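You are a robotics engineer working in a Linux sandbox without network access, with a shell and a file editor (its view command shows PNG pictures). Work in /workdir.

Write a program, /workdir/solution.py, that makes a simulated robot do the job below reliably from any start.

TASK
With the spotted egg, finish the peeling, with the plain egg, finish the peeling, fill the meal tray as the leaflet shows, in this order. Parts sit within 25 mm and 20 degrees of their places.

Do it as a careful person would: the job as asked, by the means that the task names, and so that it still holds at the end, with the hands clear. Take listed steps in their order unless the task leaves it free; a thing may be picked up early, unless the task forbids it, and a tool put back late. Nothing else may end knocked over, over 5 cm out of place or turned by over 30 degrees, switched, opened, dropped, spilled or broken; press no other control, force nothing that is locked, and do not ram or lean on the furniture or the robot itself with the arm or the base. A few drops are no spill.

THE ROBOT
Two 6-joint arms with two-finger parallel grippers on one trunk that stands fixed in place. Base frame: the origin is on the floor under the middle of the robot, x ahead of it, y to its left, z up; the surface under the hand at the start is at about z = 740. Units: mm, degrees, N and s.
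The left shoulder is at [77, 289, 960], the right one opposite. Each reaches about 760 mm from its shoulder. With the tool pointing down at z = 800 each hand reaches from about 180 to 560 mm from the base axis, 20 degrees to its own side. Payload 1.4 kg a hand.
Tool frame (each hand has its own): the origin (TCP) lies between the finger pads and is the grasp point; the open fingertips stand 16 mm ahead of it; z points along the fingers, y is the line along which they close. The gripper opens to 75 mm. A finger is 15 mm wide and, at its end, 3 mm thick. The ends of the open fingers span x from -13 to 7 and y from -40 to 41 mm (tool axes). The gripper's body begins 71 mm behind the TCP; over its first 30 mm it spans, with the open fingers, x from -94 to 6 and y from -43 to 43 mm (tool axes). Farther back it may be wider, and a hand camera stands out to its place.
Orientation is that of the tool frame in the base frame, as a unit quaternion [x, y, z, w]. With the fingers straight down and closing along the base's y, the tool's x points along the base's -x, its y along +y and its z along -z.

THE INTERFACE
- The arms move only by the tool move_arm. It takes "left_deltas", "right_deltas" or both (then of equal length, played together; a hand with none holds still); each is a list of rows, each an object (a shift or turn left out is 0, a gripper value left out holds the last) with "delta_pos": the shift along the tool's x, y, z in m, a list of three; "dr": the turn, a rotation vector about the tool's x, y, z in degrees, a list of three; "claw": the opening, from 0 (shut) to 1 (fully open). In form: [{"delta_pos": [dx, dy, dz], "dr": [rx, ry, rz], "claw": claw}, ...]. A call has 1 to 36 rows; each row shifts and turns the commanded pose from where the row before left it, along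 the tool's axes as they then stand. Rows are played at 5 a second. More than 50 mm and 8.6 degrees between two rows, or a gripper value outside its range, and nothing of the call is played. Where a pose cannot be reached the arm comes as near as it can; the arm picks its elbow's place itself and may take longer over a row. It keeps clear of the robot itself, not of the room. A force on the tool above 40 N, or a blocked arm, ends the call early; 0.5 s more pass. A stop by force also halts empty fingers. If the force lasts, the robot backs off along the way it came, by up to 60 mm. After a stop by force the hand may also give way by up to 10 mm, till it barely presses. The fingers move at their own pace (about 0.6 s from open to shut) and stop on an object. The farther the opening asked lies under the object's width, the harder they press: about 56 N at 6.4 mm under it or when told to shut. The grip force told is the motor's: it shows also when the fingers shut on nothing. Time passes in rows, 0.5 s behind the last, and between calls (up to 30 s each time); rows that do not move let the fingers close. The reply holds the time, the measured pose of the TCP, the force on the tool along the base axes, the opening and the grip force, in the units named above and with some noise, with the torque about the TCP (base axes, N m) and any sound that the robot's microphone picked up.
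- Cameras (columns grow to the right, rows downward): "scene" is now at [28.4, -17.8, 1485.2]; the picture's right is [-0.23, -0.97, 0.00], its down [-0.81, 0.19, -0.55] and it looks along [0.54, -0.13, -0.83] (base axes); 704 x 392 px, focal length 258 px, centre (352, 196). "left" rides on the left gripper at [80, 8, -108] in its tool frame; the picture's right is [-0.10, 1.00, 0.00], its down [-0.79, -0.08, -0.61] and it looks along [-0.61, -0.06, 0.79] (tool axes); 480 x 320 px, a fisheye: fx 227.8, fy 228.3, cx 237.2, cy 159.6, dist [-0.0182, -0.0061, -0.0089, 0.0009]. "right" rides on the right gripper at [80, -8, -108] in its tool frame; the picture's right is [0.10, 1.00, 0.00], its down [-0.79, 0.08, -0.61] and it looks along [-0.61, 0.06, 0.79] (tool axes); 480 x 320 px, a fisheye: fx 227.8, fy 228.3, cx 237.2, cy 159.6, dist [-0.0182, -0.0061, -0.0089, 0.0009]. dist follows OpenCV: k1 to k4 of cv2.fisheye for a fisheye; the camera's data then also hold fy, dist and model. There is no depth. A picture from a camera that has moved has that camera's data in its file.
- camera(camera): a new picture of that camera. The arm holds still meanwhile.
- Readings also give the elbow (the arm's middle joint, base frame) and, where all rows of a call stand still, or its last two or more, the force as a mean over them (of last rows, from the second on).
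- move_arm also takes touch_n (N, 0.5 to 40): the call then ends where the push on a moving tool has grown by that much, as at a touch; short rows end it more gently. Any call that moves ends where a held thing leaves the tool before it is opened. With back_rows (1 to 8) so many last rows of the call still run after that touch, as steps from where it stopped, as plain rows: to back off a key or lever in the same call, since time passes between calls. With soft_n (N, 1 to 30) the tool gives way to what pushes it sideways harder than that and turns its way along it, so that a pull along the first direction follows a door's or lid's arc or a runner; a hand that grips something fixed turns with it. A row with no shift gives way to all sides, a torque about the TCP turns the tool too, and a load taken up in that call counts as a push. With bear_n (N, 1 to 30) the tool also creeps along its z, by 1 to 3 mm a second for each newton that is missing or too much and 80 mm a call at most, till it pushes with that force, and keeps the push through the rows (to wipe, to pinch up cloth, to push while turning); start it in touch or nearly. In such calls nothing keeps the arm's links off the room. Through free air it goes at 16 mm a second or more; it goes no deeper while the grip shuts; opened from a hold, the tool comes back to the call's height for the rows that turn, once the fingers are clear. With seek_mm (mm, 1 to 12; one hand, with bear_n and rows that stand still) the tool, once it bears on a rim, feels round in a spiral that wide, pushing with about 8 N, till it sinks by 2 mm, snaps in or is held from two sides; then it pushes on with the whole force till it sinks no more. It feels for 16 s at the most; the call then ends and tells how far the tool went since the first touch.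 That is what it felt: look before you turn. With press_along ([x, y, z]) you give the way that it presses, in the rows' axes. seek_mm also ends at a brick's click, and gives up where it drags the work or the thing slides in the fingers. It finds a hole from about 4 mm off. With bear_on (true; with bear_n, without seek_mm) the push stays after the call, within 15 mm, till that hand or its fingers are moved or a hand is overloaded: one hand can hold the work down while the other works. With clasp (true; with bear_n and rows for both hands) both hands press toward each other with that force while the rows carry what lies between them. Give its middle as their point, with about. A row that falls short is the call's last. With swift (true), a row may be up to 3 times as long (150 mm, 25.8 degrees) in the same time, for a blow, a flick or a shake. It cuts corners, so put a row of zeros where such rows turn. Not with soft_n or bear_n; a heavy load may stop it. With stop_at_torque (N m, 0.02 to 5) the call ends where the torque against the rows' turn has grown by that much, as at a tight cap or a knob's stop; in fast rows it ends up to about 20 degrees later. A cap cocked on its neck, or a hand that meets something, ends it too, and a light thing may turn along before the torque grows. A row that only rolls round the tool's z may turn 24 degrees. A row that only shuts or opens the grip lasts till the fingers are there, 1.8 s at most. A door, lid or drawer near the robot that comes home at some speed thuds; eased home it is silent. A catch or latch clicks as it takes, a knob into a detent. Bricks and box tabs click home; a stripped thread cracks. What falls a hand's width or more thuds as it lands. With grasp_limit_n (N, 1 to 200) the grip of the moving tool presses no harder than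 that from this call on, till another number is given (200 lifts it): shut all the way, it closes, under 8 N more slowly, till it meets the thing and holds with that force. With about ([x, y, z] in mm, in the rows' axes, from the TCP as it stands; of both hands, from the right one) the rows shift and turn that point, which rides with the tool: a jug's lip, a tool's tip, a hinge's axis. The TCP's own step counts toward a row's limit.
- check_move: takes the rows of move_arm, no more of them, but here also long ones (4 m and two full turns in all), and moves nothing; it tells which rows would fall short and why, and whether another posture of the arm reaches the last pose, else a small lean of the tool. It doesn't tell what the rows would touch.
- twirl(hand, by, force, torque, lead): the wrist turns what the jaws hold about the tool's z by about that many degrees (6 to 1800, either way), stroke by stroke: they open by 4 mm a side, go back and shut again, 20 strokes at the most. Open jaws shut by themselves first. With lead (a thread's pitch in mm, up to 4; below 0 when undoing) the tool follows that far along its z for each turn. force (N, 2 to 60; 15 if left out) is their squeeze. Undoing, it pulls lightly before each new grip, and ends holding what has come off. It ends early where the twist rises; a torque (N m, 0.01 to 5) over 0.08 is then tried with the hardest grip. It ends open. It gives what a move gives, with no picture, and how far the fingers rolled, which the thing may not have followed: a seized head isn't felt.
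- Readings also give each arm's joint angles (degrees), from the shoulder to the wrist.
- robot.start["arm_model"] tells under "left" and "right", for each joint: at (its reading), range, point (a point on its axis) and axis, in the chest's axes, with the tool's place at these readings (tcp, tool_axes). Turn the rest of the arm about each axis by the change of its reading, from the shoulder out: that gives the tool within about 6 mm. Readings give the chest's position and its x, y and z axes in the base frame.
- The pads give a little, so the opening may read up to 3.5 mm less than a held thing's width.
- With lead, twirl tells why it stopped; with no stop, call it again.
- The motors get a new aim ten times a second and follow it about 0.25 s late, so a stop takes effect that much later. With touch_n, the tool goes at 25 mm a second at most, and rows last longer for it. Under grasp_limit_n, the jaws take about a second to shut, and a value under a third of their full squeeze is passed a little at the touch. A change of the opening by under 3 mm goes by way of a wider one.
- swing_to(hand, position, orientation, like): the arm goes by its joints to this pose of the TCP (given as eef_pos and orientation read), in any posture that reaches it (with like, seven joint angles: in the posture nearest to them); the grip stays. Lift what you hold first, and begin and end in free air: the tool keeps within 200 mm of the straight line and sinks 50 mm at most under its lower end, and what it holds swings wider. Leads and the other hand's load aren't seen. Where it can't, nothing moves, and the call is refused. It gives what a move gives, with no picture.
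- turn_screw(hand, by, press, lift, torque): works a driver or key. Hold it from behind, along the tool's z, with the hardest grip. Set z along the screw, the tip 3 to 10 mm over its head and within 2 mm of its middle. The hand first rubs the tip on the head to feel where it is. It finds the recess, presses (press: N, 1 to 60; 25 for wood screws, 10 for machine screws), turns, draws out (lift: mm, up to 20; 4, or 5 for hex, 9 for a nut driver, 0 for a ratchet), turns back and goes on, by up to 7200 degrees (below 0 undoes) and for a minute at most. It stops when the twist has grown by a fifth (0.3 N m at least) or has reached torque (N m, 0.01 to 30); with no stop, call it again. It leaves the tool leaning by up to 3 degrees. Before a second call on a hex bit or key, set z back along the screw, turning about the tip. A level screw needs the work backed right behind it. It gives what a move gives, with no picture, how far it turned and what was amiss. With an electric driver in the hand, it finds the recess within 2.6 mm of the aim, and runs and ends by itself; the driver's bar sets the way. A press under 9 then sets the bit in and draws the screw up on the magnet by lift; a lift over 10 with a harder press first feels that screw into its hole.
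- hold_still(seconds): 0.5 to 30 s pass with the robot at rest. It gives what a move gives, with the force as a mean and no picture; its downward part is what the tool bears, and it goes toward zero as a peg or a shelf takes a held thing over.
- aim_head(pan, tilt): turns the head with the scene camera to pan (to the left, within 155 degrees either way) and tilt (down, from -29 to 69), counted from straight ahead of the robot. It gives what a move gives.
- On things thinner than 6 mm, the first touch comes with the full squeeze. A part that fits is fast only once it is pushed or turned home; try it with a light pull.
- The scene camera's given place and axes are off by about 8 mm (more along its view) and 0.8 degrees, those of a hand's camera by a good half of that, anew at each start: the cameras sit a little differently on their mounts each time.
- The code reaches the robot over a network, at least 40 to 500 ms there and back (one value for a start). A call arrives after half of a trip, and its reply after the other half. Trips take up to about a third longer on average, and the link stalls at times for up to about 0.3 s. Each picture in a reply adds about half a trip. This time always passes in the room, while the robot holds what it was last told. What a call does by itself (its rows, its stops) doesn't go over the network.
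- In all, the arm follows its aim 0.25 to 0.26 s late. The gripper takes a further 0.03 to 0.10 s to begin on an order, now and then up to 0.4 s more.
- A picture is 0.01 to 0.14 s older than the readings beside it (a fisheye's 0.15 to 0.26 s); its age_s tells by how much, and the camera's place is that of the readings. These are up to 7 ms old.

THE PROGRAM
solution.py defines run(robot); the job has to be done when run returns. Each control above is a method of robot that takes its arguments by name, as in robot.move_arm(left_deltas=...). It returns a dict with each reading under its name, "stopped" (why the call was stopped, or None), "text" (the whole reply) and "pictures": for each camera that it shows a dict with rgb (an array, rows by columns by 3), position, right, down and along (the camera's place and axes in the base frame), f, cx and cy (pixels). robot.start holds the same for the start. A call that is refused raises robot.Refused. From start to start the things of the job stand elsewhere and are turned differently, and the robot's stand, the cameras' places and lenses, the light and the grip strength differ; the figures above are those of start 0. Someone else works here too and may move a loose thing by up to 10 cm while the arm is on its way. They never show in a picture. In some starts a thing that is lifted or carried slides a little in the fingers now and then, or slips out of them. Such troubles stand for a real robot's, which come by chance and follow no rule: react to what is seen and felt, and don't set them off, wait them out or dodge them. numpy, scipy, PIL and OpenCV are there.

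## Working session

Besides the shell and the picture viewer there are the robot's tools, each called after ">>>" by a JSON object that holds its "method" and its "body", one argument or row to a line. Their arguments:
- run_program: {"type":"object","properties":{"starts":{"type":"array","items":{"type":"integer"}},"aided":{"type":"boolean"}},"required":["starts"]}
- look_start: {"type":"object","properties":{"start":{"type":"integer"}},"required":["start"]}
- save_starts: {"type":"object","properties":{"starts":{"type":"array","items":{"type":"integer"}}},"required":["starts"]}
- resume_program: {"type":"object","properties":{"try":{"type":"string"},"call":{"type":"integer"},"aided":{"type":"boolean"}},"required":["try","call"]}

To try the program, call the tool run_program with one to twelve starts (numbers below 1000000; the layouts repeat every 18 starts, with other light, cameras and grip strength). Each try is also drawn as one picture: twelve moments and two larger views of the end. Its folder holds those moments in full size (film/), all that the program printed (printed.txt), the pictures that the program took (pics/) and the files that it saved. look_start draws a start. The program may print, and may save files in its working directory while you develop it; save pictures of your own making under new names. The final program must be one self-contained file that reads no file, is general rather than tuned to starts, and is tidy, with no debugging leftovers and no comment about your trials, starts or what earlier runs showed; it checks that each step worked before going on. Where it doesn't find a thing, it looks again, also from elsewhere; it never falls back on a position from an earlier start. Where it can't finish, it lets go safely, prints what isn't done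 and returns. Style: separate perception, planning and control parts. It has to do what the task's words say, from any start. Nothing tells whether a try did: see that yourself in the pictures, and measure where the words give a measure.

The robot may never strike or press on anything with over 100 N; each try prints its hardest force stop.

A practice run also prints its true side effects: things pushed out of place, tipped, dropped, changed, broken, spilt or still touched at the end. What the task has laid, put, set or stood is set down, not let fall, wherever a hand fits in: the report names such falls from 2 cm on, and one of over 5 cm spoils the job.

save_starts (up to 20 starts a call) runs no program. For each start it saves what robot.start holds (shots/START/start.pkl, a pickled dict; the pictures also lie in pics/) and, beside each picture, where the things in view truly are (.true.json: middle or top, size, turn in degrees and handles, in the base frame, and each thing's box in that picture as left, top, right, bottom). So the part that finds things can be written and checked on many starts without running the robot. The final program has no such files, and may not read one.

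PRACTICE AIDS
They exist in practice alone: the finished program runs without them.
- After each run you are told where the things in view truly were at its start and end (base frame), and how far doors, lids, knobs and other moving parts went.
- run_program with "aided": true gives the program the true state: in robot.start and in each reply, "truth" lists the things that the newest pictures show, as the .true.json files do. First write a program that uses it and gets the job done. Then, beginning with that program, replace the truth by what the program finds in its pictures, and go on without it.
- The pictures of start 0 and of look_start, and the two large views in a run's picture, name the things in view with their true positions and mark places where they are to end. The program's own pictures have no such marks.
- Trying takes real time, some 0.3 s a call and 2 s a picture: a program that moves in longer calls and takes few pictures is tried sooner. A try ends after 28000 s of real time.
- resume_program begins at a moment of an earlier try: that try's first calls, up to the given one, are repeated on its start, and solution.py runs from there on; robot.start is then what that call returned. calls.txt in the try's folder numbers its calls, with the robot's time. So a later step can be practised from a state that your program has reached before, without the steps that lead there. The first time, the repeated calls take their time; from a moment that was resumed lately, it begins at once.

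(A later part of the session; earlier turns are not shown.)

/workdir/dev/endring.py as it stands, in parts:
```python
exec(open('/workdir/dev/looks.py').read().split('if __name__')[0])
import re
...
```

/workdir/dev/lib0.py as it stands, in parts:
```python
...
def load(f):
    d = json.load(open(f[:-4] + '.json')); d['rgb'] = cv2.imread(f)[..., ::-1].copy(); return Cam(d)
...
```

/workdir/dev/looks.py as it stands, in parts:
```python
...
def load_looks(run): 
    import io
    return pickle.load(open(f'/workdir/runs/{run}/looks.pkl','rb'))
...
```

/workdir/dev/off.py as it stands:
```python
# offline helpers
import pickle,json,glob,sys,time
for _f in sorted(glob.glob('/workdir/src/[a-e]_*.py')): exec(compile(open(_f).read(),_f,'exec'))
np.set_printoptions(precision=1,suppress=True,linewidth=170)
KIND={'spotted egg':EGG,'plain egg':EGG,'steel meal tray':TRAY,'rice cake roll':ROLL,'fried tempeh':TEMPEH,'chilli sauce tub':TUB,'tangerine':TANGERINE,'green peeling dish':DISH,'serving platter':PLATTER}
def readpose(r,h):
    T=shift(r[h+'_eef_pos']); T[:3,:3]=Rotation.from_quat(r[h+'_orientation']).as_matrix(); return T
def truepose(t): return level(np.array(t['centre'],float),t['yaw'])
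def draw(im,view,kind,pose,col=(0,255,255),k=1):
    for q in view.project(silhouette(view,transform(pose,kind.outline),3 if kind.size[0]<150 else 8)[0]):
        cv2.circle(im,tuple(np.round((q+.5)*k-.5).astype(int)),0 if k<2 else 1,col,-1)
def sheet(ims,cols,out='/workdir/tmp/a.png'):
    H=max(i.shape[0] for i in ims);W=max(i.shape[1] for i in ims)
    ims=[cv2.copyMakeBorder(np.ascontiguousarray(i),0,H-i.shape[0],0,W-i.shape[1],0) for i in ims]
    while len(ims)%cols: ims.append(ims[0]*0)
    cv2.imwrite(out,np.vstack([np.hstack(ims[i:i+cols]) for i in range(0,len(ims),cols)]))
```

```bash
cd /workdir; cat src/e_job.py
```

```text
# ======================================================================
# The job
# ======================================================================

HEAD_AIMS = ((-5, 56), (-25, 50), (15, 50), (-5, 66))
LAST_LOOK = 28.0            # height above a grasp from which the hand aims for the last time
CARRY_HEIGHT = 44.0
RUB_FORCE, EGG_FORCE, FIRM_FORCE, SCOUR_FORCE, FAR_FORCE = 2, 8, 15, 20, 30
SCOUR_DEPTHS = (19, 25)     # how far the command lies below the floor for a first and a second try
DRAW_DEPTH, SCOOP_DEPTH = 20, 30
REMOTE = 705.0              # from this distance on, a thing that escapes the fingers may end out of reach
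SHELL_AREA = 450.0          # the least that shows of a loose piece, in mm²
SHELL_THICKNESS = 1.7       # what a piece adds to the opening once it is loose under a pad


class Job:
    def __init__(self, robot):
        self.robot = robot
        self.table = Table()
        self.arms = [Arm(robot, hand) for hand in SIDE]
        self.active = self.arms[0]      # the arm that moved last
        self.held = None                # the thing in its hand
        self.hold = None                # the pose of that thing in the tool's frame
        self.held_width = 0.0
        self.setback = None             # the setback that is still to be recovered from
        self.shown = []                 # the things that the last look showed
        self.drawn = []                 # the vessels that have been drawn nearer

    # ------------------------------------------------------------ moving about

    def travel(self, arm, goal, opening=FULL_OPENING):
        """Take an arm over the things to a pose, with the other arm out of the way."""
        for other in self.arms:
            if other is not arm:
                self.park(other)
        self.fly(arm, goal, opening)

    def fly(self, arm, goal, opening=FULL_OPENING):
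        self.active = arm
        if self.held is None:
            arm.fly(plan_path(self.table, arm, goal, opening), 0, opening)
        else:
            arm.fly(plan_path(self.table, arm, goal, arm.opening, self.held), 4)
            self.track(arm)

    def is_parked(self, arm):
        return norm(at(arm.pose) - at(parking(arm.hand))) < 40

    def park(self, *arms):
        for arm in arms:
            if not self.is_parked(arm):
                self.fly(arm, parking(arm.hand))

    def track(self, arm):
        """Let the held thing's pose follow the hand."""
        if self.held is not None:
            self.held.pose = arm.pose @ self.hold

    def is_holding(self, arm):
        return self.held is not None and arm.opening > self.held_width - 14

    # ------------------------------------------------------------ looking

    def wide_views(self):
        """Views of the whole table: the scene camera's with several aims, then those of the hands."""
        for pan, tilt in HEAD_AIMS:
            self.park(*self.arms)
            self.robot.aim_head(pan=pan, tilt=tilt)
            picture = self.robot.camera(camera='scene')['pictures']['scene']
            yield View(picture, camera_pose(picture))
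        for arm in self.arms:
            for tool in lookouts(arm.hand):
                self.travel(arm, tool)
                yield arm.look()

    def find_all(self):
        """Look over the table, from one place after another, until everything has been seen."""
        table = self.table
        for view in self.wide_views():
            survey(view, table, [thing for thing in table.everything if thing.pose is None])
            if table.things == table.everything:
                return

    def look(self, arm, *wanted):
        """Look with a hand's camera, and correct the arm and the things near it. The wanted things must show."""
        view, tool = arm.look(), arm.pose
        if self.held is not None:
            if not self.is_holding(arm):
                raise Setback(f'the {self.held.name} has slipped out')
            self.track(arm)
            pose = fit_held(view, self.held, tool)
            if pose is not None:
                self.held.pose, self.hold = pose, inverse(tool) @ pose
            hide_food(view, self.held)
        self.shown, error = inspect(view, self.table, tool, (4, 2) if arm.gaugings else (8, 3), wanted, self.held)
        arm.correct(error, any(thing.kind in HOLLOWS for thing in self.shown))
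        self.track(arm)
        for thing in wanted:
            if thing not in self.shown:
                raise Lost(thing)
        return view.moved(arm.pose @ inverse(tool))

    def overlook(self, thing, *more):
        """A view from above that shows a thing, and maybe more."""
        require(thing, *more)
        move = cheapest(self.arms, partial(viewpoint, self.table, thing))
        if move is None:
            raise Stuck(thing)
        self.travel(move.arm, move.place)
        return self.look(move.arm, thing, *more)

    def examine(self, *things):
        """Like overlook, from other sides if need be; None if no view shows the things."""
        views = []
        return views[0] if self.persist(lambda: views.append(self.overlook(*things)), lambda: views, 4) else None

    def seek(self, thing):
        """Look for a lost thing where it last was, then wherever a wide view shows one like it."""
        last, ruled_out = thing.pose, []
        with suppress(Setback):
            self.overlook(thing)
            return
        for view in self.wide_views():
            if not survey(view, self.table, [thing], ruled_out):
                continue
            with suppress(Lost):
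                if thing.pose is not last:
                    self.overlook(thing)
                return
            ruled_out.append(at(thing.pose))
            if last is None:
                thing.pose = None
            else:
                note_pose(self.table, thing, last)
                last = thing.pose

    # ------------------------------------------------------------ gripping

    def approach(self, thing, move, plan, above=raised, opening=FULL_OPENING):
        """Bring the hand over a thing, and return the move as `plan(arm, bound)` renews it after each look."""
        arm = move.arm
        for looks in range(6):
            self.travel(arm, above(move.grasp.tool), opening)
            self.look(arm, thing)
            move = plan(arm, np.inf)
            if move is None:
                raise Setback(f'no way to get at the {thing.name}')
            if is_close(arm.pose, above(move.grasp.tool), looks):
                return move
        raise Setback(f'the hand did not come to rest over the {thing.name}')

    def reach_for(self, thing, move, plan):
        """Bring the open fingers just above a thing, and aim them for the last time."""
        move = self.approach(thing, move, plan)
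        grasp, before = move.grasp, thing.pose
        move.arm.come_over(grasp.tool, LAST_LOOK, raised, grasp.width + 2 * grasp.gap)
        self.look(move.arm, thing)
        if norm(at(thing.pose) - at(before)) > 12:
            raise Setback(f'the {thing.name} has moved')
        grasp.tool = shift(at(thing.pose) - at(before)) @ grasp.tool
        return move

    def pick_up(self, thing, grasps_of, places_for, force):
        """Take a thing with a grasp that suits one of the places that `places_for(arm, fine)` gives;
        returns the move, or None if no arm has one."""
        def plan(arm, bound):
            return plan_move(self.table, arm, thing, grasps_of(thing), places_for(arm, False), bound)

        move = cheapest(self.arms, plan)
        if move is None:
            return None
        move = self.reach_for(thing, move, plan)
        arm, grasp = move.arm, move.grasp
        arm.come_down(grasp.tool)
        if is_scoop(grasp.tool):
            arm.scoop(grasp.tool, SCOOP_DEPTH, grasp.width + 4)
        else:
            arm.settle(grasp.tool, 2.0)
        arm.grip(force)
        if not -9 < arm.opening - grasp.width < 7:
            raise Missed(thing)
        self.held, self.held_width = thing, arm.opening
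        self.hold = gripped(thing, grasp.tool if is_scoop(grasp.tool) else arm.pose)
        self.lift(arm)
        return move

    def lift(self, arm):
        """Lift the held thing to the height at which it is carried."""
        self.track(arm)
        position = at(self.held.pose)
        arm.rise(max(0, self.table.at_rest(self.held.kind, position)[2] + CARRY_HEIGHT - position[2]))
        self.track(arm)

    def placing(self, arm, places_for):
        """The tool's pose for the best of the places that the held thing can be brought to."""
        grasp = Grasps(arm.pose[None], np.array([arm.opening + 1]), np.array([RELEASE_GAP]), np.zeros(1))
        move = best_place(self.table, arm, self.held, grasp, places_for(arm, True))
        if move is None:
            raise Setback(f'no room to set the {self.held.name} down')
        return move.place

    def carry(self, arm, place, places_for, *vessel):
        """Carry the held thing over a place, renewing that after each look; returns the place."""
        for looks in range(5):
            self.travel(arm, lifted(place, CARRY_HEIGHT))
            self.look(arm, *vessel)
            place = self.placing(arm, places_for)
            if is_close(arm.pose, lifted(place, CARRY_HEIGHT), looks):
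                break
        return place

    def lay_down(self, arm, place, places_for, *vessel):
        """Set the held thing down at the best of the places, and see where it has come to rest."""
        thing = self.held
        place = self.carry(arm, place, places_for, *vessel)
        arm.come_over(place, LAST_LOOK, lifted)
        arm.take_up_slack()
        arm.go(lifted(place, -2), 9)
        self.let_go(arm, release_opening(self.table, thing, arm.pose, arm.opening + 1.5))
        self.look(arm, thing)

    def let_go(self, arm, opening, pressed=False):
        """Open the fingers as far as there is room, lift the hand if it is among the things, and open it fully.
        A hand that may be `pressed` on something goes straight up first, so as not to drag it along.
        Fingers that can't open then have lifted a vessel from inside, and set it down again."""
        self.track(arm)
        if self.held is not None:
            note_pose(self.table, self.held, self.held.pose)
            self.held = None
        for egg in self.table.eggs:
            egg.certainty = 0.0
        low, width = arm.pose, arm.opening
        arm.release(opening)
        if at(low)[2] < TABLE_Z + 75:
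            if pressed:
                arm.rise(15)
            arm.go(raised(arm.pose, HOVER + 5), 15)
        arm.set_fingers(FULL_OPENING, 2)
        if arm.opening < FULL_OPENING - 3:
            arm.go(low, 6)
            arm.set_fingers(width + 1.5)
            raise Setback('the fingers were wedged')

    def transfer(self, thing, grasps_of, places_for, *vessel, force=FIRM_FORCE):
        """Move a thing to one of the places; False if no arm can."""
        move = self.pick_up(thing, grasps_of, places_for, EGG_FORCE if thing.kind is EGG else force)
        if move is not None:
            self.lay_down(move.arm, move.place, places_for, *vessel)
        return move is not None

    def draw_nearer(self, thing):
        """Draw a thing a little nearer with the shut fingers, laid on top of a food or dipped into a vessel;
        False if no arm can. No vessel is drawn twice."""
        is_vessel = thing.kind in HOLLOWS
        plan = partial(plan_tug if is_vessel else plan_draw, self.table, thing)
        move = None if thing in self.drawn else cheapest(self.arms, plan)
        if move is None:
            return False
        move = self.approach(thing, move, plan, lifted, 0.0)
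        self.drawn += [thing] * is_vessel
        move.arm.draw(move.grasp.tool, move.place, 0 if is_vessel else DRAW_DEPTH)
        self.look(move.arm, thing)
        return True

    # ------------------------------------------------------------ setbacks

    def set_aside(self, arm):
        """Set the held thing down at the nearest free place."""
        self.lift(arm)
        self.look(arm)
        places = spare_places(self.table, self.held)
        self.lay_down(arm, self.placing(arm, lambda arm, fine: places), lambda arm, fine: places)

    def recover(self):
        """After a setback: set down what is held, lift the hand clear, and find what was lost."""
        arm, thing = self.active, self.held
        arm.shunned.append(arm.pose)
        arm.wait_for_fingers()
        if self.is_holding(arm):
            self.set_aside(arm)
        else:
            self.let_go(arm, arm.opening + 10, pressed=True)
            if thing is not None:
                self.look(arm, thing)
        if isinstance(self.setback, Lost):
            self.seek(self.setback.thing)
            for food in self.table.contents(self.setback.thing):
                if food not in self.shown:
                    self.seek(food)
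        self.setback = None

    def persist(self, step, done, tries):
        """Repeat a step until it is done, with a recovery after each setback."""
        for arm in self.arms:
            arm.shunned = []
        while tries > 0:
            try:
                if self.setback is not None:
                    self.recover()
                if not done():
                    step()
                if done():
                    return True
                tries -= 1
            except Setback as setback:
                print('Setback:', setback)
                self.setback = setback
                tries -= setback.tries_used
        return False

    # ------------------------------------------------------------ peeling

    def scour_egg(self, egg, piece, work):
        """Take an egg up and rub a piece of its shell off on the floor of the dish, until that is seen to lie there."""
        table = self.table

        def scouring(arm, fine):
            return scouring_places(table, arm, egg, piece)

        def resting(arm, fine):
            return resting_places(table, arm, egg)

        move = self.pick_up(egg, side_grasps, scouring, SCOUR_FORCE)
        if move is None:
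            return self.turn_egg(egg)
        arm = move.arm
        spot = self.carry(arm, move.place, scouring, table.dish) @ self.hold
        hover, before = arm.pose, litter_at(table, at(spot)[None], 36)

        def came_off():
            return litter_at(table, at(spot)[None], 36) > before + SHELL_AREA

        for depth in SCOUR_DEPTHS:
            place = spot @ inverse(self.hold)
            arm.come_over(place, LAST_LOOK, lifted)
            arm.scour(place, depth, SCOUR_SWAY + 5)
            work[piece] -= 0.3 if piece == UNDERSIDE else 0.2
            arm.go(hover, 12)
            self.look(arm)
            if came_off():
                work[piece] = 0
                break
        self.lay_down(arm, self.placing(arm, resting), resting, table.dish)
        if came_off():
            work[piece] = 0

    def turn_egg(self, egg):
        """Lay an egg that can't be worked on where it is at a better place in the dish."""
        if not (self.transfer(egg, grasps_for, lambda arm, fine: resting_places(self.table, arm, egg), self.table.dish)
                or self.bring_nearer(egg)):
            raise Stuck(egg)

    def rub_flanks(self, egg, work):
        """Slide the lightly shut fingers down an egg's flanks, until both pieces are felt to come loose and part them."""
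        def plan(arm, bound):
            return plan_rub(self.table, arm, egg, bound)

        move = cheapest(self.arms, plan) if self.table.dish.covers(at(egg.pose)) else None
        if move is None:
            return self.turn_egg(egg)
        move = self.reach_for(egg, move, plan)
        arm, top = move.arm, raised(move.grasp.tool, RUB_TO - RUB_FROM - 1)
        arm.come_down(top)
        for _ in range(3):
            arm.settle(top, 2.0)
            arm.grip(RUB_FORCE)
            if not -6 < arm.opening - move.grasp.width < 7:
                raise Missed(egg)
            parted = arm.opening + 1.6 * SHELL_THICKNESS
            work[FLANKS] -= arm.stroke_down(RUB_TO - RUB_FROM, lambda: arm.opening > parted) / 25
            if arm.opening > parted:
                work[FLANKS] = 0
            if work[FLANKS] <= 0:
                break
            arm.set_fingers(arm.opening + 8)
            arm.go(top, 8)
        self.let_go(arm, release_opening(self.table, egg, arm.pose, arm.opening + 1.5))
        self.look(arm, egg)

    def peel(self, egg):
        """Take the shell off an egg. A piece is done with once it was seen or felt to come loose,
        or has been rubbed several times as far as a piece needs."""
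        work = dict.fromkeys((UNDERSIDE, CAP, FLANKS), 1.0)

        def step():
            require(self.table.dish, egg)
            piece = next(piece for piece in work if work[piece] > 0)
            if piece == FLANKS:
                self.rub_flanks(egg, work)
            else:
                self.scour_egg(egg, piece, work)

        egg.peeled = self.persist(step, lambda: max(work.values()) <= 0, 24)
        return egg.peeled

    # ------------------------------------------------------------ filling the tray

    def bring_nearer(self, thing):
        """Carry a thing that is hard to get at to a handier spot, or draw it there; False if no arm can."""
        if thing not in self.shown:
            self.overlook(thing)
            return True
        distance, wall = distance_out(thing), wall_before(self.table, thing)
        if distance > REMOTE and wall is None and self.draw_nearer(thing) and distance_out(thing) < distance - 4:
            return True
        nearer, force = nearer_places(self.table, thing), FAR_FORCE if thing.kind.period else FIRM_FORCE
        return (self.transfer(thing, partial(far_grasps, self.table), lambda arm, fine: nearer, force=force)
                or wall is not None and self.draw_nearer(wall) or self.draw_nearer(thing))

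    def serve(self, food):
        """Take a food to its place, by way of other spots if no arm can do it in one move.
        An egg is lifted out of its loose shell by its ends."""
        table, relayed = self.table, False

        def places(arm, fine):
            return places_near(table, food, meal_place(table, food), arm.hand, fine)

        def is_done():
            return is_served(table, food, 17, 15)

        def step():
            nonlocal relayed
            require(table.tray, food)
            match_rolls(table)
            in_shell = food.peeled and table.dish.covers(at(food.pose)) and not relayed
            grasps_of = end_grasps if in_shell else grasps_for
            if is_done() or self.transfer(food, grasps_of, places, table.tray):
                return
            relay = relay_places(table, self.arms, food, meal_place(table, food))
            if relay is None:
                raise Stuck(table.tray)
            if self.transfer(food, grasps_of, lambda arm, fine: relay):
                relayed = True
            elif in_shell:
                self.turn_egg(food)
            elif not self.bring_nearer(food):
                raise Stuck(food)

        self.persist(step, is_done, 20)

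    def confirm(self, food):
        """Whether a food lies well within the bounds of its place, by a look from above and, in doubt, from a second side."""
        table = self.table

        def step():
            self.overlook(food, table.tray)
            self.active.shunned.append(self.active.pose)

        if is_served(table, food, 60, 90):
            self.persist(step, lambda: food in self.shown and is_served(table, food, 15, 12), 2)
        return is_served(table, food, 19, 15)

    def fill_tray(self):
        table = self.table
        view = self.examine(table.tray)
        if view is None:
            return
        table.tray.pose = tray_direction(view, table.tray.pose)
        nearer_roll_first(table)
        astray = table.foods
        for _ in range(3):
            for food in astray:
                self.serve(food)
            self.shown = []
            astray = [food for food in table.foods if not self.confirm(food)]
            if not astray:
                return

    # ------------------------------------------------------------ from start to end

    def work(self):
        table = self.table
        self.persist(self.find_all, lambda: table.things == table.everything, 1)
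        self.examine(table.dish, *table.eggs)
        if all(self.peel(egg) for egg in table.eggs):
            self.fill_tray()

    def withdraw(self):
        """Leave both hands empty and clear of the table."""
        def clear():
            return self.held is None and all(map(self.is_parked, self.arms))

        def lower_and_open():
            arm = self.active
            if self.held is not None:
                self.track(arm)
                arm.go(shift(self.table.at_rest(self.held.kind, at(self.held.pose)) - at(self.held.pose)) @ arm.pose, 6)
            self.let_go(arm, arm.opening + 10)

        for _ in range(3):
            if self.persist(lambda: self.park(*self.arms), clear, 3):
                return
            self.setback = None
            self.persist(lower_and_open, lambda: self.held is None, 1)

    def report(self):
        undone = [f'the {egg.name} is not peeled' for egg in self.table.eggs if not egg.peeled]
        undone += [f'the {food.name} is not in its place' for food in self.table.foods if not is_served(self.table, food, 25, 20)]
        print('Not done: ' + '; '.join(undone) + '.' if undone else 'Both eggs are peeled and the tray is filled.')


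def run(robot):
    job = Job(robot)
    job.work()
    job.withdraw()
    job.report()
```

```bash
cd /workdir; cat > dev/clingview.py <<'EOF'
import sys
sys.argv=sys.argv[:1]
exec(open('/workdir/dev/looks.py').read())
ims=[]
for run,pairs in [('051_start218',[(6,8),(14,16)]),('051_start220',[(22,24),(31,33)]),('051_start222',[(6,8),(14,16)])]:
    Ls=load_looks(run)
    for a,b in pairs:
        for i in (a,b):
            bgr=cv2.imdecode(Ls[i]['jpg'],1)[90:290,120:360]
            im=cv2.resize(bgr,None,fx=1.5,fy=1.5,interpolation=cv2.INTER_CUBIC); cv2.putText(im,f'{run[-3:]} {i}',(3,14),0,.5,(255,255,255),1); ims.append(im)
sheet(ims,4)
EOF
python dev/clingview.py; grep -h CLING runs/051_*/printed.txt
```

```text
CLING 6 8 13 0.7 51.0
CLING 14 16 0 0.7 53.0
CLING 6 8 0 0.7 53.2
CLING 14 16 0 0.7 49.8
CLING 22 24 144 0.0 43.3
CLING 31 33 0 0.45 48.7
CLING 6 8 0 0.7 52.2
CLING 14 16 0 0.7 51.9
CLING 6 8 0 0.0 44.1
CLING 14 16 90 0.45 45.0
CLING 6 8 0 0.0 44.0
CLING 15 17 0 0.0 43.8
```

View /workdir/tmp/a.png

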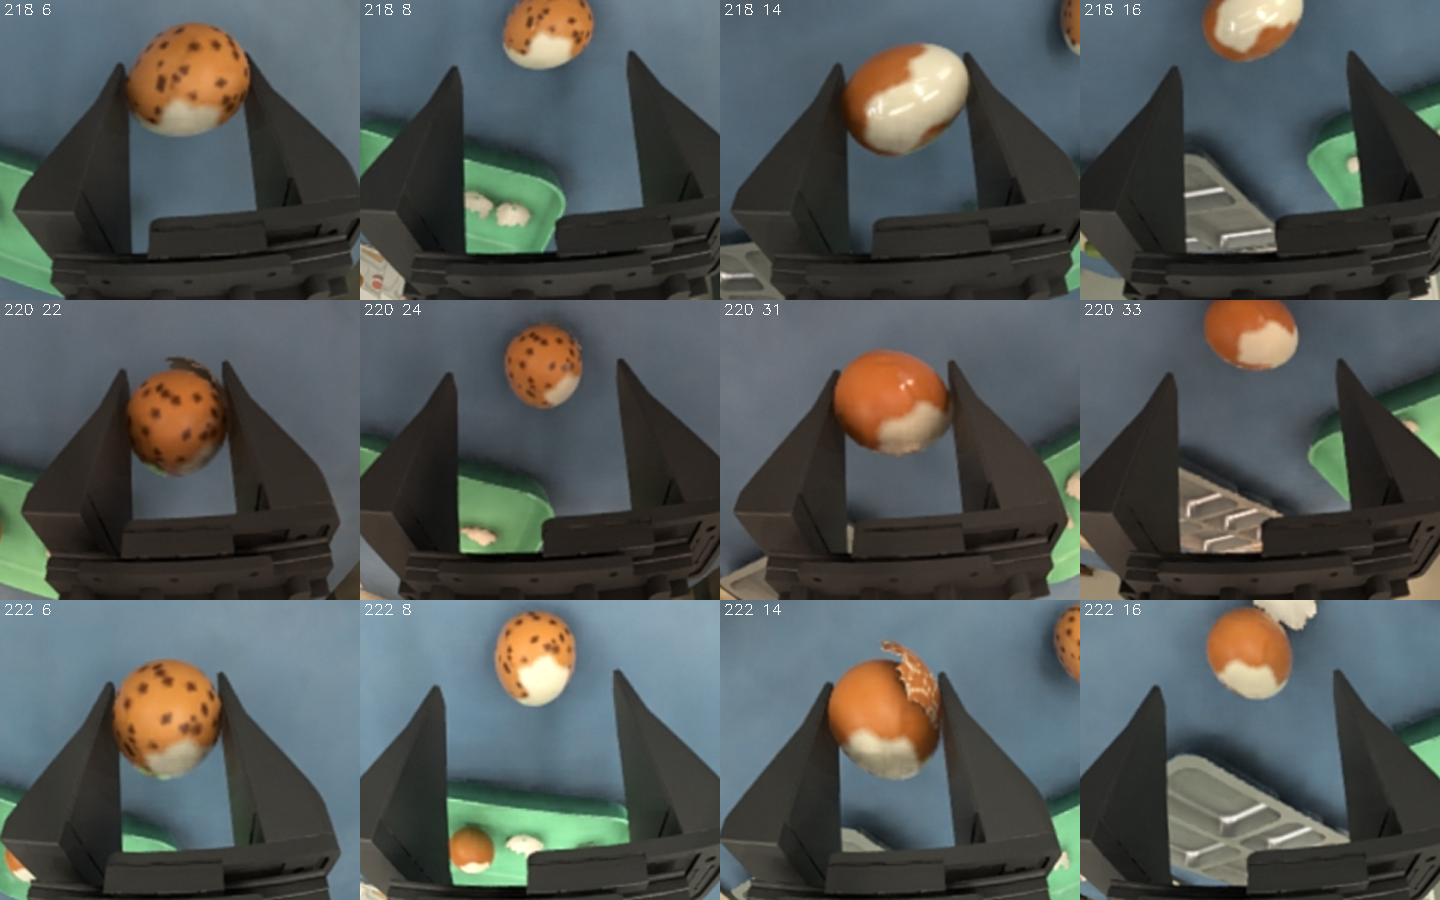

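```bash
cd /workdir; cat > dev/beforeafter.py <<'EOF'
import sys
sys.argv=sys.argv[:1]
exec(open('/workdir/dev/looks.py').read())
ims=[]
Ls=load_looks('051_start222')
for i in range(0,16):
    bgr=cv2.imdecode(Ls[i]['jpg'],1)[40:240,120:360]
    im=cv2.resize(bgr,None,fx=1.5,fy=1.5,interpolation=cv2.INTER_CUBIC); cv2.putText(im,f'{i}',(3,14),0,.5,(255,255,255),1); ims.append(im)
sheet(ims,4)
EOF
python dev/beforeafter.py; ls runs/046_start201; cat runs/046_start201/printed.txt; cat start0/pics/000_scene.true.json 2>/dev/null | head -50; ls shots/0 shots/0/pics
```

```text
calls.txt
film
film.png
pics
printed.txt
solution.py
Both eggs are peeled and the tray is filled.
shots/0:
pics
start.pkl

shots/0/pics:
000_left.json
000_left.png
000_left.true.json
000_right.json
000_right.png
000_right.true.json
000_scene.json
000_scene.png
000_scene.true.json
```

View /workdir/tmp/a.png

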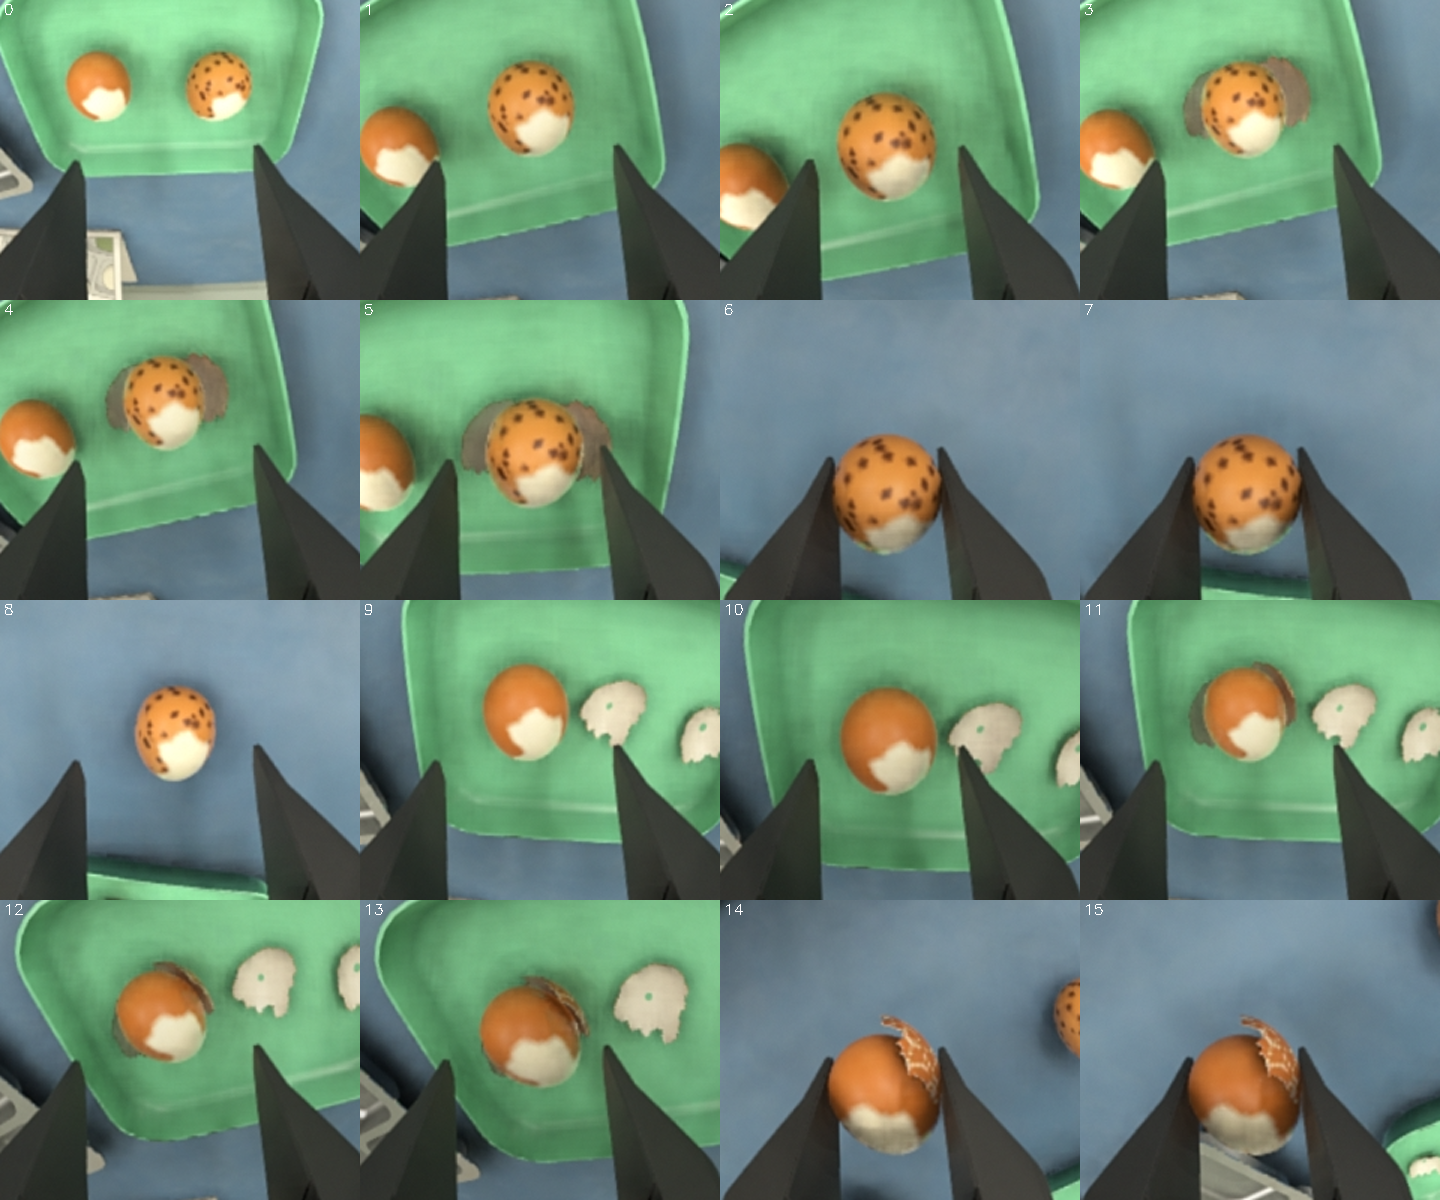

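```bash
cd /workdir; python - <<'EOF'
import json
d=json.load(open('shots/0/pics/000_scene.true.json'))
print(json.dumps(d)[:3500])
EOF
ls dev; grep -n "def resting_places" -A22 src/c_planning.py; grep -n "def end_grasps" -A14 src/c_planning.py; grep -n "class Setback" -A40 src/d_control.py | head -60
```

```text
{"time_s": 0.0, "things": [{"name": "spotted egg", "centre": [540.0, 220.0, 765.0], "size": [57.0, 44.0, 45.0], "yaw": -16.0, "tilt": 26, "foot_top_z": [733.0, 798.0]}, {"name": "plain egg", "centre": [535.0, 138.0, 765.0], "size": [57.0, 44.0, 45.0], "yaw": 9.0, "tilt": 26, "foot_top_z": [733.0, 798.0]}, {"name": "steel meal tray", "centre": [449.0, -105.0, 753.0], "size": [280.0, 216.0, 26.0], "yaw": 2.0, "tilt": 0, "foot_top_z": [740.0, 766.0], "box": [304, 168, 388, 253]}, {"name": "rice cake roll", "centre": [680.0, -426.0, 762.0], "size": [118.0, 37.0, 35.0], "yaw": -93.0, "tilt": 0, "foot_top_z": [744.0, 779.0], "box": [395, 135, 425, 147]}, {"name": "rice cake roll", "centre": [612.0, -422.0, 762.0], "size": [118.0, 37.0, 35.0], "yaw": -93.0, "tilt": 0, "foot_top_z": [744.0, 779.0], "box": [400, 147, 431, 160]}, {"name": "fried tempeh", "centre": [542.0, -378.0, 753.0], "size": [68.0, 44.0, 19.0], "yaw": -88.0, "tilt": 0, "foot_top_z": [744.0, 763.0], "box": [400, 164, 422, 179]}, {"name": "chilli sauce tub", "centre": [338.0, -320.0, 754.0], "size": [48.0, 48.0, 29.0], "yaw": 16.0, "tilt": 0, "foot_top_z": [740.0, 769.0], "box": [410, 215, 425, 230]}, {"name": "tangerine", "centre": [468.0, -394.0, 767.0], "size": [52.0, 52.0, 46.0], "yaw": -93.0, "tilt": 4, "foot_top_z": [742.0, 792.0], "box": [416, 177, 432, 192]}, {"name": "green peeling dish", "centre": [540.0, 180.0, 755.0], "size": [210.0, 180.0, 30.0], "yaw": -90.0, "tilt": 0, "foot_top_z": [740.0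, 770.0], "box": [219, 177, 287, 229]}, {"name": "serving platter", "centre": [575.0, -420.0, 747.0], "size": [200.0, 300.0, 14.0], "yaw": -93.0, "tilt": 0, "foot_top_z": [740.0, 754.0], "box": [384, 132, 458, 200]}]}
beforeafter.py
biasdata.py
boxpose.py
brief.sh
cal.py
cling.py
clingview.py
crops.py
dish.py
drawplan.py
e1.py
e2.py
e3.py
e4.py
e5.py
e6.py
e7.py
e8.py
ed.py
eggbench.py
eggdata.py
eggfit.py
eggserve.py
eggstat.py
eggtex.py
eggtex2.py
eggtex3.py
eggview.py
endcheck.py
endpics.py
endring.py
ends.py
far.py
fk.py
kin.py
layouts.py
lib0.py
looks.py
missed.py
mont.py
moved.py
multi.py
off.py
peelonly.py
peelplan.py
per0.py
pick.py
pics.py
plan.py
release.py
replay.py
rollonly.py
scoopwatch.py
scoreplot.py
scores.py
serveonly.py
serveplan.py
shots.py
side.py
side2.py
sideview.py
state.py
t.sh
trace.py
traybench.py
traybench.sh
trayerr.py
trayshow.py
tubbench.py
tubshow.py
viewprobe.py
wedge.py
x1.py
572:def resting_places(table, arm, egg):
573-    """Clean places on the near side of the dish where an egg lies with its flanks level and with room all round,
574-    and from which the hand can tip it onto its blunt end."""
575-    tipping = tool_attitude(90, -28) @ shift(-7 * Z)
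576-
577-    def cost_of(poses, beyond):
578-        beside = transform(poses, np.array([[42.0, 0, 0], [-42, 0, 0], [0, 36, 0], [0, -36, 0]]))
579-        room = distance_to_things(others(table, egg), beside + 5 * Z).min(-1)
580-        return (litter_at(table, at(poses), 26) / 25 + litter_at(table, beside, 14).sum(-1) / 100
581-                + 4 * ramp(room, 12, -6) ** 2 + ((beyond + 22) / 22) ** 2 + np.minimum(posture_cost(arm, poses @ tipping), 12))
582-
583-    poses, costs = places_in_dish(table, arm, egg, cost_of)
584-    which, roll, pitch = combinations(np.arange(len(costs)), np.arange(-180, 180, 10), either_way(8))
585-    return Places(poses[which] @ turn(Y, pitch) @ turn(X, roll), costs[which] + (pitch / 7) ** 2
586-                  + np.minimum((wrap(roll, 180) / 9) ** 2, 9 + abs(wrap(roll, 180)) / 10) + 5 * (abs(roll) > 90))
587-
588-
589-def scouring_places(table, arm, egg, piece):
590-    """Clean places on the far side of the dish where an egg would touch the floor with a piece of its shell."""
591-    def cost_of(poses, beyond):
592-        return litter_at(table, at(poses), 24) / 40 + 16 * ramp(beyond, 60, -20) ** 2 + norm(at(poses) - at(egg.pose)) / 60
593-
594-    poses, costs = places_in_dish(table, arm, egg, cost_of)
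195:def end_grasps(egg):
196-    """Grasps by an egg's ends, where the pads can't catch the loose pieces that still lean on its flanks."""
197-    grasps = grasps_for(egg)
198-    return grasps[abs(unit(grasps.tool[:, :3, 1] * [1, 1, 0]) @ egg.pose[:3, 0]) > 0.92]
199-
200-
201-def scoops_for(table, roll):
202-    """Grasps of a far roll with the hand on its side and wide open, the lower finger at the roll's foot.
203-    That finger must get down to the floor, so it needs room over any rim before the roll."""
204-    closing, lean, tilt, offset = combinations(np.add.outer([90, 270], either_way(10)).ravel(), np.arange(-37, 44, 5),
205-                                               np.outer([-1, 1], [37, 42, 47, 52, 56]).ravel(), either_way(12, 24))
206-    tools, widths = tools_at(roll, closing, lean, tilt, np.ones(len(lean)), offset, np.zeros(len(lean)))
207-    gaps = (FULL_OPENING - 3 - widths) / 2
208-    tools = tools @ shift(np.outer(np.sign(tools[:, 2, 1]) * (gaps - 1.5), Y))
209-    lowest = hand_points(FINGERTIPS, tools, widths + 2 * gaps)[..., 2].min(-1)
12:class Setback(Exception):
13-    """A step did not go as planned; the job looks again and retries."""
14-    tries_used = 1
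15-
16-
17-class Lost(Setback):
18-    """A thing is not where it was thought to be."""
19-    reason = 'is not where it was expected'
20-
21-    def __init__(self, thing):
22-        super().__init__(f'the {thing.name} {self.reason}')
23-        self.thing = thing
24-
25-
26-class Missed(Lost):
27-    """The closing fingers did not find a thing, and may have pushed it."""
28-    reason = 'was not between the fingers'
29-
30-
31-class Stuck(Lost):
32-    """No move can be planned with a thing where it is thought to be; another look seldom helps."""
33-    reason = 'leaves no way to go on'
34-    tries_used = 7
35-
36-
37-def require(*things):
38-    for thing in things:
39-        if thing.pose is None:
40-            raise Lost(thing)
41-
42-
43-class Arm:
44-    """One arm with its gripper and camera. Its poses are true ones: the readings with their errors added."""
45-
46-    def __init__(self, robot, hand):
47-        self.robot, self.hand = robot, hand
48-        self.gaugings = []              # errors in height and tilt measured on vessels, each with its joint slopes
49-        self.joint_errors = np.zeros(6)
50-        self.unexplained = np.zeros(3)  # what those leave of the error that was measured last
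51-        self.mounts = []                # measured errors of the camera's place on the hand
52-        self.shunned = []               # poses at which the present step met a setback
```

```bash
cd /workdir; sed -n 1,140p src/a_geometry.py | head -60; sed -n 1,140p src/b_perception.py
```

```text
"""Peel two eggs in their dish, then fill the meal tray as its leaflet shows.

Units are mm, degrees, N and s. A pose is a 4 x 4 matrix in the base frame;
most functions also take stacks of poses.
"""
from contextlib import suppress
from copy import copy
from dataclasses import dataclass, replace
from functools import cached_property, partial

import cv2
import numpy as np
from scipy.ndimage import map_coordinates
from scipy.optimize import least_squares, linear_sum_assignment
from scipy.spatial.transform import Rotation

# ======================================================================
# Geometry
# ======================================================================

X, Y, Z = np.eye(3)


def turn(axis, degrees):
    """Pose that turns about an axis through the origin."""
    vector = np.asarray(degrees, float)[..., None] * axis
    T = np.zeros(vector.shape[:-1] + (4, 4))
    R = Rotation.from_rotvec(vector.reshape(-1, 3), degrees=True).as_matrix()
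    T[..., :3, :3] = R.reshape(vector.shape[:-1] + (3, 3))
    T[..., 3, 3] = 1
    return T


def shift(offset):
    """Pose that only shifts."""
    offset = np.asarray(offset, float)
    T = np.tile(np.eye(4), offset.shape[:-1] + (1, 1))
    T[..., :3, 3] = offset
    return T


def at(T):
    """Position of a pose."""
    return T[..., :3, 3]


def attitude(T):
    """The pose without its position."""
    return shift(-at(T)) @ T


def inverse(T):
    return np.linalg.inv(T)


def transform(T, points):
    return points @ np.swapaxes(T[..., :3, :3], -1, -2) + at(T)[..., None, :]


def nudged(T, step):

# ======================================================================
# Perception
# ======================================================================

TABLE_TINT = np.array([-0.20, 0.21])    # log(red / green), log(blue / green) where steel is neutral
WORK_AREA = np.array([[200.0, -680.0], [920.0, 520.0]])
SEARCH_REACH = 130.0                    # how far from its last place a hand's camera looks for a thing
FOOD_REACHES = (12, 7, 4, 2.5, 2)       # how many pixels away a fit looks for edges, round by round
VESSEL_REACHES = (20, *FOOD_REACHES)


def camera_pose(picture):
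    u, _, vt = np.linalg.svd(np.array([picture['right'], picture['down'], picture['along']], float).T)
    T = shift(picture['position'])
    T[:3, :3] = u @ vt
    return T


def sample(image, pixels):
    """Values of an image at pixel places; zero outside it."""
    return map_coordinates(np.asarray(image, np.float32), [pixels[..., 1], pixels[..., 0]], order=1, cval=0)


class View:
    """One picture with its camera's model and its colours."""

    def __init__(self, picture, pose, tint=TABLE_TINT):
        self.rgb = np.asarray(picture['rgb'])[..., :3]
        self.pose = pose
        self.focal = np.array([picture['f'], picture.get('fy', picture['f'])], float)
        self.centre = np.array([picture['cx'], picture['cy']], float)
        self.fisheye = np.array(picture['dist'], float) if picture.get('model') == 'fisheye' else None
        smooth = cv2.GaussianBlur(self.rgb.astype(np.float32), (0, 0), 0.6)
        self.brightness = smooth.max(-1)
        self.log_brightness = np.log(self.brightness + 6)
        logs = np.log(smooth + 6)
        self.log_red = logs[..., 0]
        ratios = logs[..., [0, 2]] - logs[..., [1]]
        self.tint = self._table_tint(ratios, tint)
        self.red, self.blue = np.moveaxis(ratios - self.tint + TABLE_TINT, -1, 0)
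        black = (self.brightness < 12) | ((self.brightness < 50) & (np.hypot(self.red, self.blue) < 0.14))
        self.seen = cv2.dilate(black.astype(np.uint8), np.ones((3, 3))) == 0

    def _table_tint(self, ratios, fallback):
        """The table's colour in this picture, which gives the white balance."""
        rows, columns = (grid.astype(int) for grid in combinations(*(np.arange(0, n, 4) for n in ratios.shape[:2])))
        pixels = np.c_[columns, rows]
        ground = self.on_plane(pixels, TABLE_Z)[:, :2]
        usable = ((ground > WORK_AREA[0]) & (ground < WORK_AREA[1])).all(1) & (self.brightness[rows, columns] > 40)
        colours = ratios[rows, columns][usable]
        blueness = colours[:, 1] - colours[:, 0]
        blueness[colours[:, 1] < -0.04] = 0
        if np.sum(blueness > 0.18) < 120:
            return fallback
        return np.median(colours[blueness > np.percentile(blueness[blueness > 0.18], 80) - 0.06], 0)

    def moved(self, change):
        """The same picture with its camera's pose changed."""
        other = copy(self)
        other.pose = change @ self.pose
        return other

    def _distort(self, angle):
        return 1 + np.polyval(np.r_[self.fisheye[::-1], 0], angle ** 2)

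    def project(self, points):
        local = (points - at(self.pose)) @ self.pose[:3, :3]
        if self.fisheye is None:
            return local[..., :2] / np.maximum(local[..., 2:], 1e-3) * self.focal + self.centre
        angle = np.minimum(np.arctan2(norm(local[..., :2]), local[..., 2]), 1.5)
        return unit(local[..., :2]) * (angle * self._distort(angle))[..., None] * self.focal + self.centre

    def rays(self, pixels):
        plane = (pixels - self.centre) / self.focal
        if self.fisheye is None:
            local = unit(np.concatenate([plane, np.ones_like(plane[..., :1])], -1))
        else:
            angle = norm(plane)
            for _ in range(6):
                angle = norm(plane) / self._distort(angle)
            local = np.concatenate([unit(plane) * np.sin(angle)[..., None], np.cos(angle)[..., None]], -1)
        return local @ self.pose[:3, :3].T

    def along_to_plane(self, directions, z):
        return at(self.pose) + directions * (z - at(self.pose)[2]) / np.minimum(directions[..., 2:], -1e-3)

    def on_plane(self, pixels, z):
        return self.along_to_plane(self.rays(pixels), z)

    def hide(self, points, margin=2):
        """Mark what lies behind a convex body as not seen."""
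        mask = np.zeros(self.seen.shape, np.uint8)
        cv2.fillPoly(mask, [np.round(self.project(silhouette(self, points)[0])).astype(np.int32)], 1)
        self.seen = self.seen & (cv2.dilate(mask, np.ones((2 * margin + 1,) * 2)) == 0)

    @cached_property
    def orange(self):
        """Egg shell, tempeh and tangerine, with spots and glints filled in."""
        orange = (ramp(self.red - self.blue, 0.2, 0.55) * ramp(self.red, 0.02, 0.16)
                  * ramp(self.red + self.blue, 0.5, 0.3))
        return cv2.morphologyEx(orange, cv2.MORPH_CLOSE, np.ones((3, 3))) if self.fisheye is not None else orange

    @cached_property
    def pale(self):
        """Egg white, the inside of loose shell, steel and paper."""
        return ramp(self.red, -0.3, -0.08) * ramp(self.blue, 0.14, 0.06) * (1 - self.orange)

    def colour_of(self, kind):
        """How well each pixel's colour suits a kind, from 0 to 1."""
        red, blue = self.red, self.blue
        if kind is TRAY:
            return ramp(np.hypot(red, blue), 0.27, 0.05)
        if kind is PLATTER:
            return ramp(np.hypot(red - 0.07, blue + 0.13), 0.27, 0.05)
        if kind is DISH:
            return ramp(red + blue, -0.05, -0.45) * ramp(red - blue, 0.2, 0.05)
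        if kind is ROLL:
            return ramp(red + blue, -0.08, -0.5) * ramp(red, 0.14, 0.02) * ramp(red - blue, -0.05, 0.15)
        if kind is TUB:
            return ramp(red + blue, 0.08, 0.7)
        if kind is EGG:
            return self.orange + 0.5 * self.pale
        return self.orange


# ---------------------------------------------------------------- outlines

def silhouette(view, points, spacing=3.0):
    """Evenly spaced points on the silhouette of a convex body, and its direction there."""
    offsets = points - at(view.pose)
    ahead = unit(unit(offsets).mean(0))
    across = unit(np.cross(ahead, np.eye(3)[np.argmin(abs(ahead))]))
    flat = np.c_[offsets @ across, offsets @ np.cross(ahead, across)] / np.maximum(offsets @ ahead, 1.0)[:, None]
    hull = cv2.convexHull((flat * 1000).astype(np.float32), returnPoints=False)[:, 0]
    return along_loop(points[hull], spacing)


def along_loop(corners, spacing):
    loop = np.vstack([corners, corners[:1]])
```

```bash
cd /workdir; grep -n "def spare_places" -A22 src/c_planning.py; grep -n "def others" -A8 src/c_planning.py; grep -n "class Thing" -A45 src/a_geometry.py; grep -n "def relay_places" -A40 src/c_planning.py; cat dev/ed.py; cat build.sh
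```

```text
407:def spare_places(table, thing):
408-    """Free places within easy reach, not far from a held thing; also such a little higher, in case the fingertips stick out."""
409-    def cost_of(poses):
410-        return norm(at(poses) - at(thing.pose)) / 110 + 4 * ramp(strain(thing.kind, poses), 500, 650)
411-
412-    yaws = yaw_of(thing.pose) + np.arange(-60, 61, 20)
413-    poses, costs = free_places(table, thing, ground_grid(at(thing.pose), 308, 28), yaws, cost_of, 400)
414-    which, height = combinations(np.arange(len(costs)), [0, 7, 14])
415-    return with_slants(thing.kind, lifted(poses[which], height[:, None]), costs[which] + 2 * height, True)
416-
417-
418-# ---------------------------------------------------------------- far things
419-
420-TUG = 30.0      # how far a vessel may be drawn to make room behind it
421-
422-
423-def strain(kind, poses):
424-    """How hard a thing is to reach: its distance from the handier arm, and more if a long one lies crosswise."""
425-    def for_hand(hand):
426-        across = np.sin(np.radians(yaw_of(poses) - azimuth(hand, at(poses)))) ** 2
427-        return norm((at(poses) - arm_base(hand))[..., :2]) + 120 * across * (kind.period == 180)
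428-
429-    return np.minimum(*map(for_hand, SIDE))
58:def others(table, thing):
59-    return [other for other in table.things if other is not thing]
60-
61-
62-def hand_clearance(table, things, tools, openings, model=HAND):
63-    points = hand_points(model, tools, openings)
64-    return (np.minimum(distance_to_things(things, points), distance_to_room(table, points)) - model[:, 4]).min(-1)
65-
66-
307:class Thing:
308-    name: str
309-    kind: Kind
310-    pose: np.ndarray = None
311-    peeled: bool = False
312-    certainty: float = 0.0      # weight of the views that an egg's attitude rests on
313-
314-    @property
315-    def scale(self):
316-        return 0.96 if self.peeled else 1.0
317-
318-    def distance(self, points, floor=True):
319-        """Signed distance from points to the thing's surface; of a vessel, with or without its floor."""
320-        local = transform(inverse(self.pose), points)
321-        outside = prism_distance(local, self.kind.half, self.kind.corner, self.kind.edge)
322-        if self.kind in HOLLOWS:
323-            near = outside < 40
324-            outside[near] = np.maximum(outside[near], -hollow_distance(self.kind, local[near], floor))
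325-        return outside
326-
327-    def covers(self, position, margin=0.0):
328-        """Whether a position lies over or under the thing."""
329-        local = transform(inverse(self.pose), position[None])[0] * [1, 1, 0]
330-        return prism_distance(local, (*self.kind.half[:2], 500), self.kind.corner) < margin
331-
332-
333-class Table:
334-    """What stands on the table, as last seen."""
335-
336-    def __init__(self):
337-        self.dish, self.tray, self.platter = (Thing(kind.name, kind) for kind in (DISH, TRAY, PLATTER))
338-        self.foods = [Thing(name, kind) for name, kind, *_ in MEAL]
339-        self.everything = [self.dish, self.tray, self.platter, *self.foods]
340-        self.leaflet = None
341-        self.litter = np.zeros(DISH_FLOOR.shape[:2])    # 1 where loose shell was last seen on the dish's floor
342-
343-    @property
344-    def vessels(self):
345-        return [vessel for vessel in (self.dish, self.tray, self.platter) if vessel.pose is not None]
346-
347-    @property
348-    def things(self):
349-        return [thing for thing in self.everything if thing.pose is not None]
350-
351-    @property
352-    def eggs(self):
382:def relay_places(table, arms, thing, target):
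383-    """Free places, clear of loose shell, at which one of the arms could grip a thing in the way that its target calls for."""
384-    grasps = grasps_for(thing)
385-    lowest = (hand_points(HAND, grasps.tool, grasps.width + 18)[..., 2] - HAND[:, 4]).min(-1)
386-    grasps = grasps[lowest > at(thing.pose)[2] - thing.kind.half[2] + 1.5]
387-    last = cheapest(arms, lambda arm, bound: best_place(
388-        table, arm, thing, grasps, places_near(table, thing, target, arm.hand), bound))
389-    if last is None:
390-        return None
391-    hold = inverse(levelled(thing.pose)) @ last.grasp.tool
392-
393-    def cost_of(poses):
394-        way = norm(at(poses) - at(thing.pose))
395-        cost = (posture_cost(last.arm, poses @ hold) + way / 150
396-                + litter_at(table, at(poses), 34) / 25 + 20 * ramp(way, 80, 50) * table.dish.covers(at(thing.pose)))
397-        cost[norm((at(poses) - arm_base(last.arm.hand))[:, :2]) > 520] += 3
398-        some = np.argsort(cost)[:1500]
399-        crowding = np.full(len(cost), np.inf)
400-        crowding[some] = crowding_cost(table, thing, poses[some] @ hold, np.full(len(some), last.grasp.width), 9.0, 1.0)
401-        return cost + crowding
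402-
403-    positions = ground_grid(np.array([470.0, -60, 0]), (190, 450), 35)
404-    return with_slants(thing.kind, *free_places(table, thing, positions, yaw_of(thing.pose) + np.arange(0, 360, 20), cost_of))
405-
406-
407-def spare_places(table, thing):
408-    """Free places within easy reach, not far from a held thing; also such a little higher, in case the fingertips stick out."""
409-    def cost_of(poses):
410-        return norm(at(poses) - at(thing.pose)) / 110 + 4 * ramp(strain(thing.kind, poses), 500, 650)
411-
412-    yaws = yaw_of(thing.pose) + np.arange(-60, 61, 20)
413-    poses, costs = free_places(table, thing, ground_grid(at(thing.pose), 308, 28), yaws, cost_of, 400)
414-    which, height = combinations(np.arange(len(costs)), [0, 7, 14])
415-    return with_slants(thing.kind, lifted(poses[which], height[:, None]), costs[which] + 2 * height, True)
416-
417-
418-# ---------------------------------------------------------------- far things
419-
420-TUG = 30.0      # how far a vessel may be drawn to make room behind it
421-
422-
A,B,C,D,E=['/workdir/src/'+n for n in ('a_geometry.py','b_perception.py','c_planning.py','d_control.py','e_job.py')]
def sub(f,a,b,n=1):
    s=open(f).read(); assert s.count(a)>=1,(f,a); open(f,'w').write(s.replace(a,b,n))
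def between(f,a,b,new):
    s=open(f).read(); i=s.index(a); j=s.index(b,i+1) if b else len(s); open(f,'w').write(s[:i]+new+s[j:])
#!/bin/sh
# build.sh [extra files]: the parts in src/ joined into solution.py
cd /workdir && python - "$@" <<'PY'
import glob,sys
parts=[open(f).read().strip('\n') for f in sorted(glob.glob('src/[a-e]_*.py'))+sys.argv[1:]]
s='\n\n\n'.join(parts)+'\n'; compile(s,'solution.py','exec'); open('solution.py','w').write(s); print(len(s.split('\n')),'lines')
PY
```

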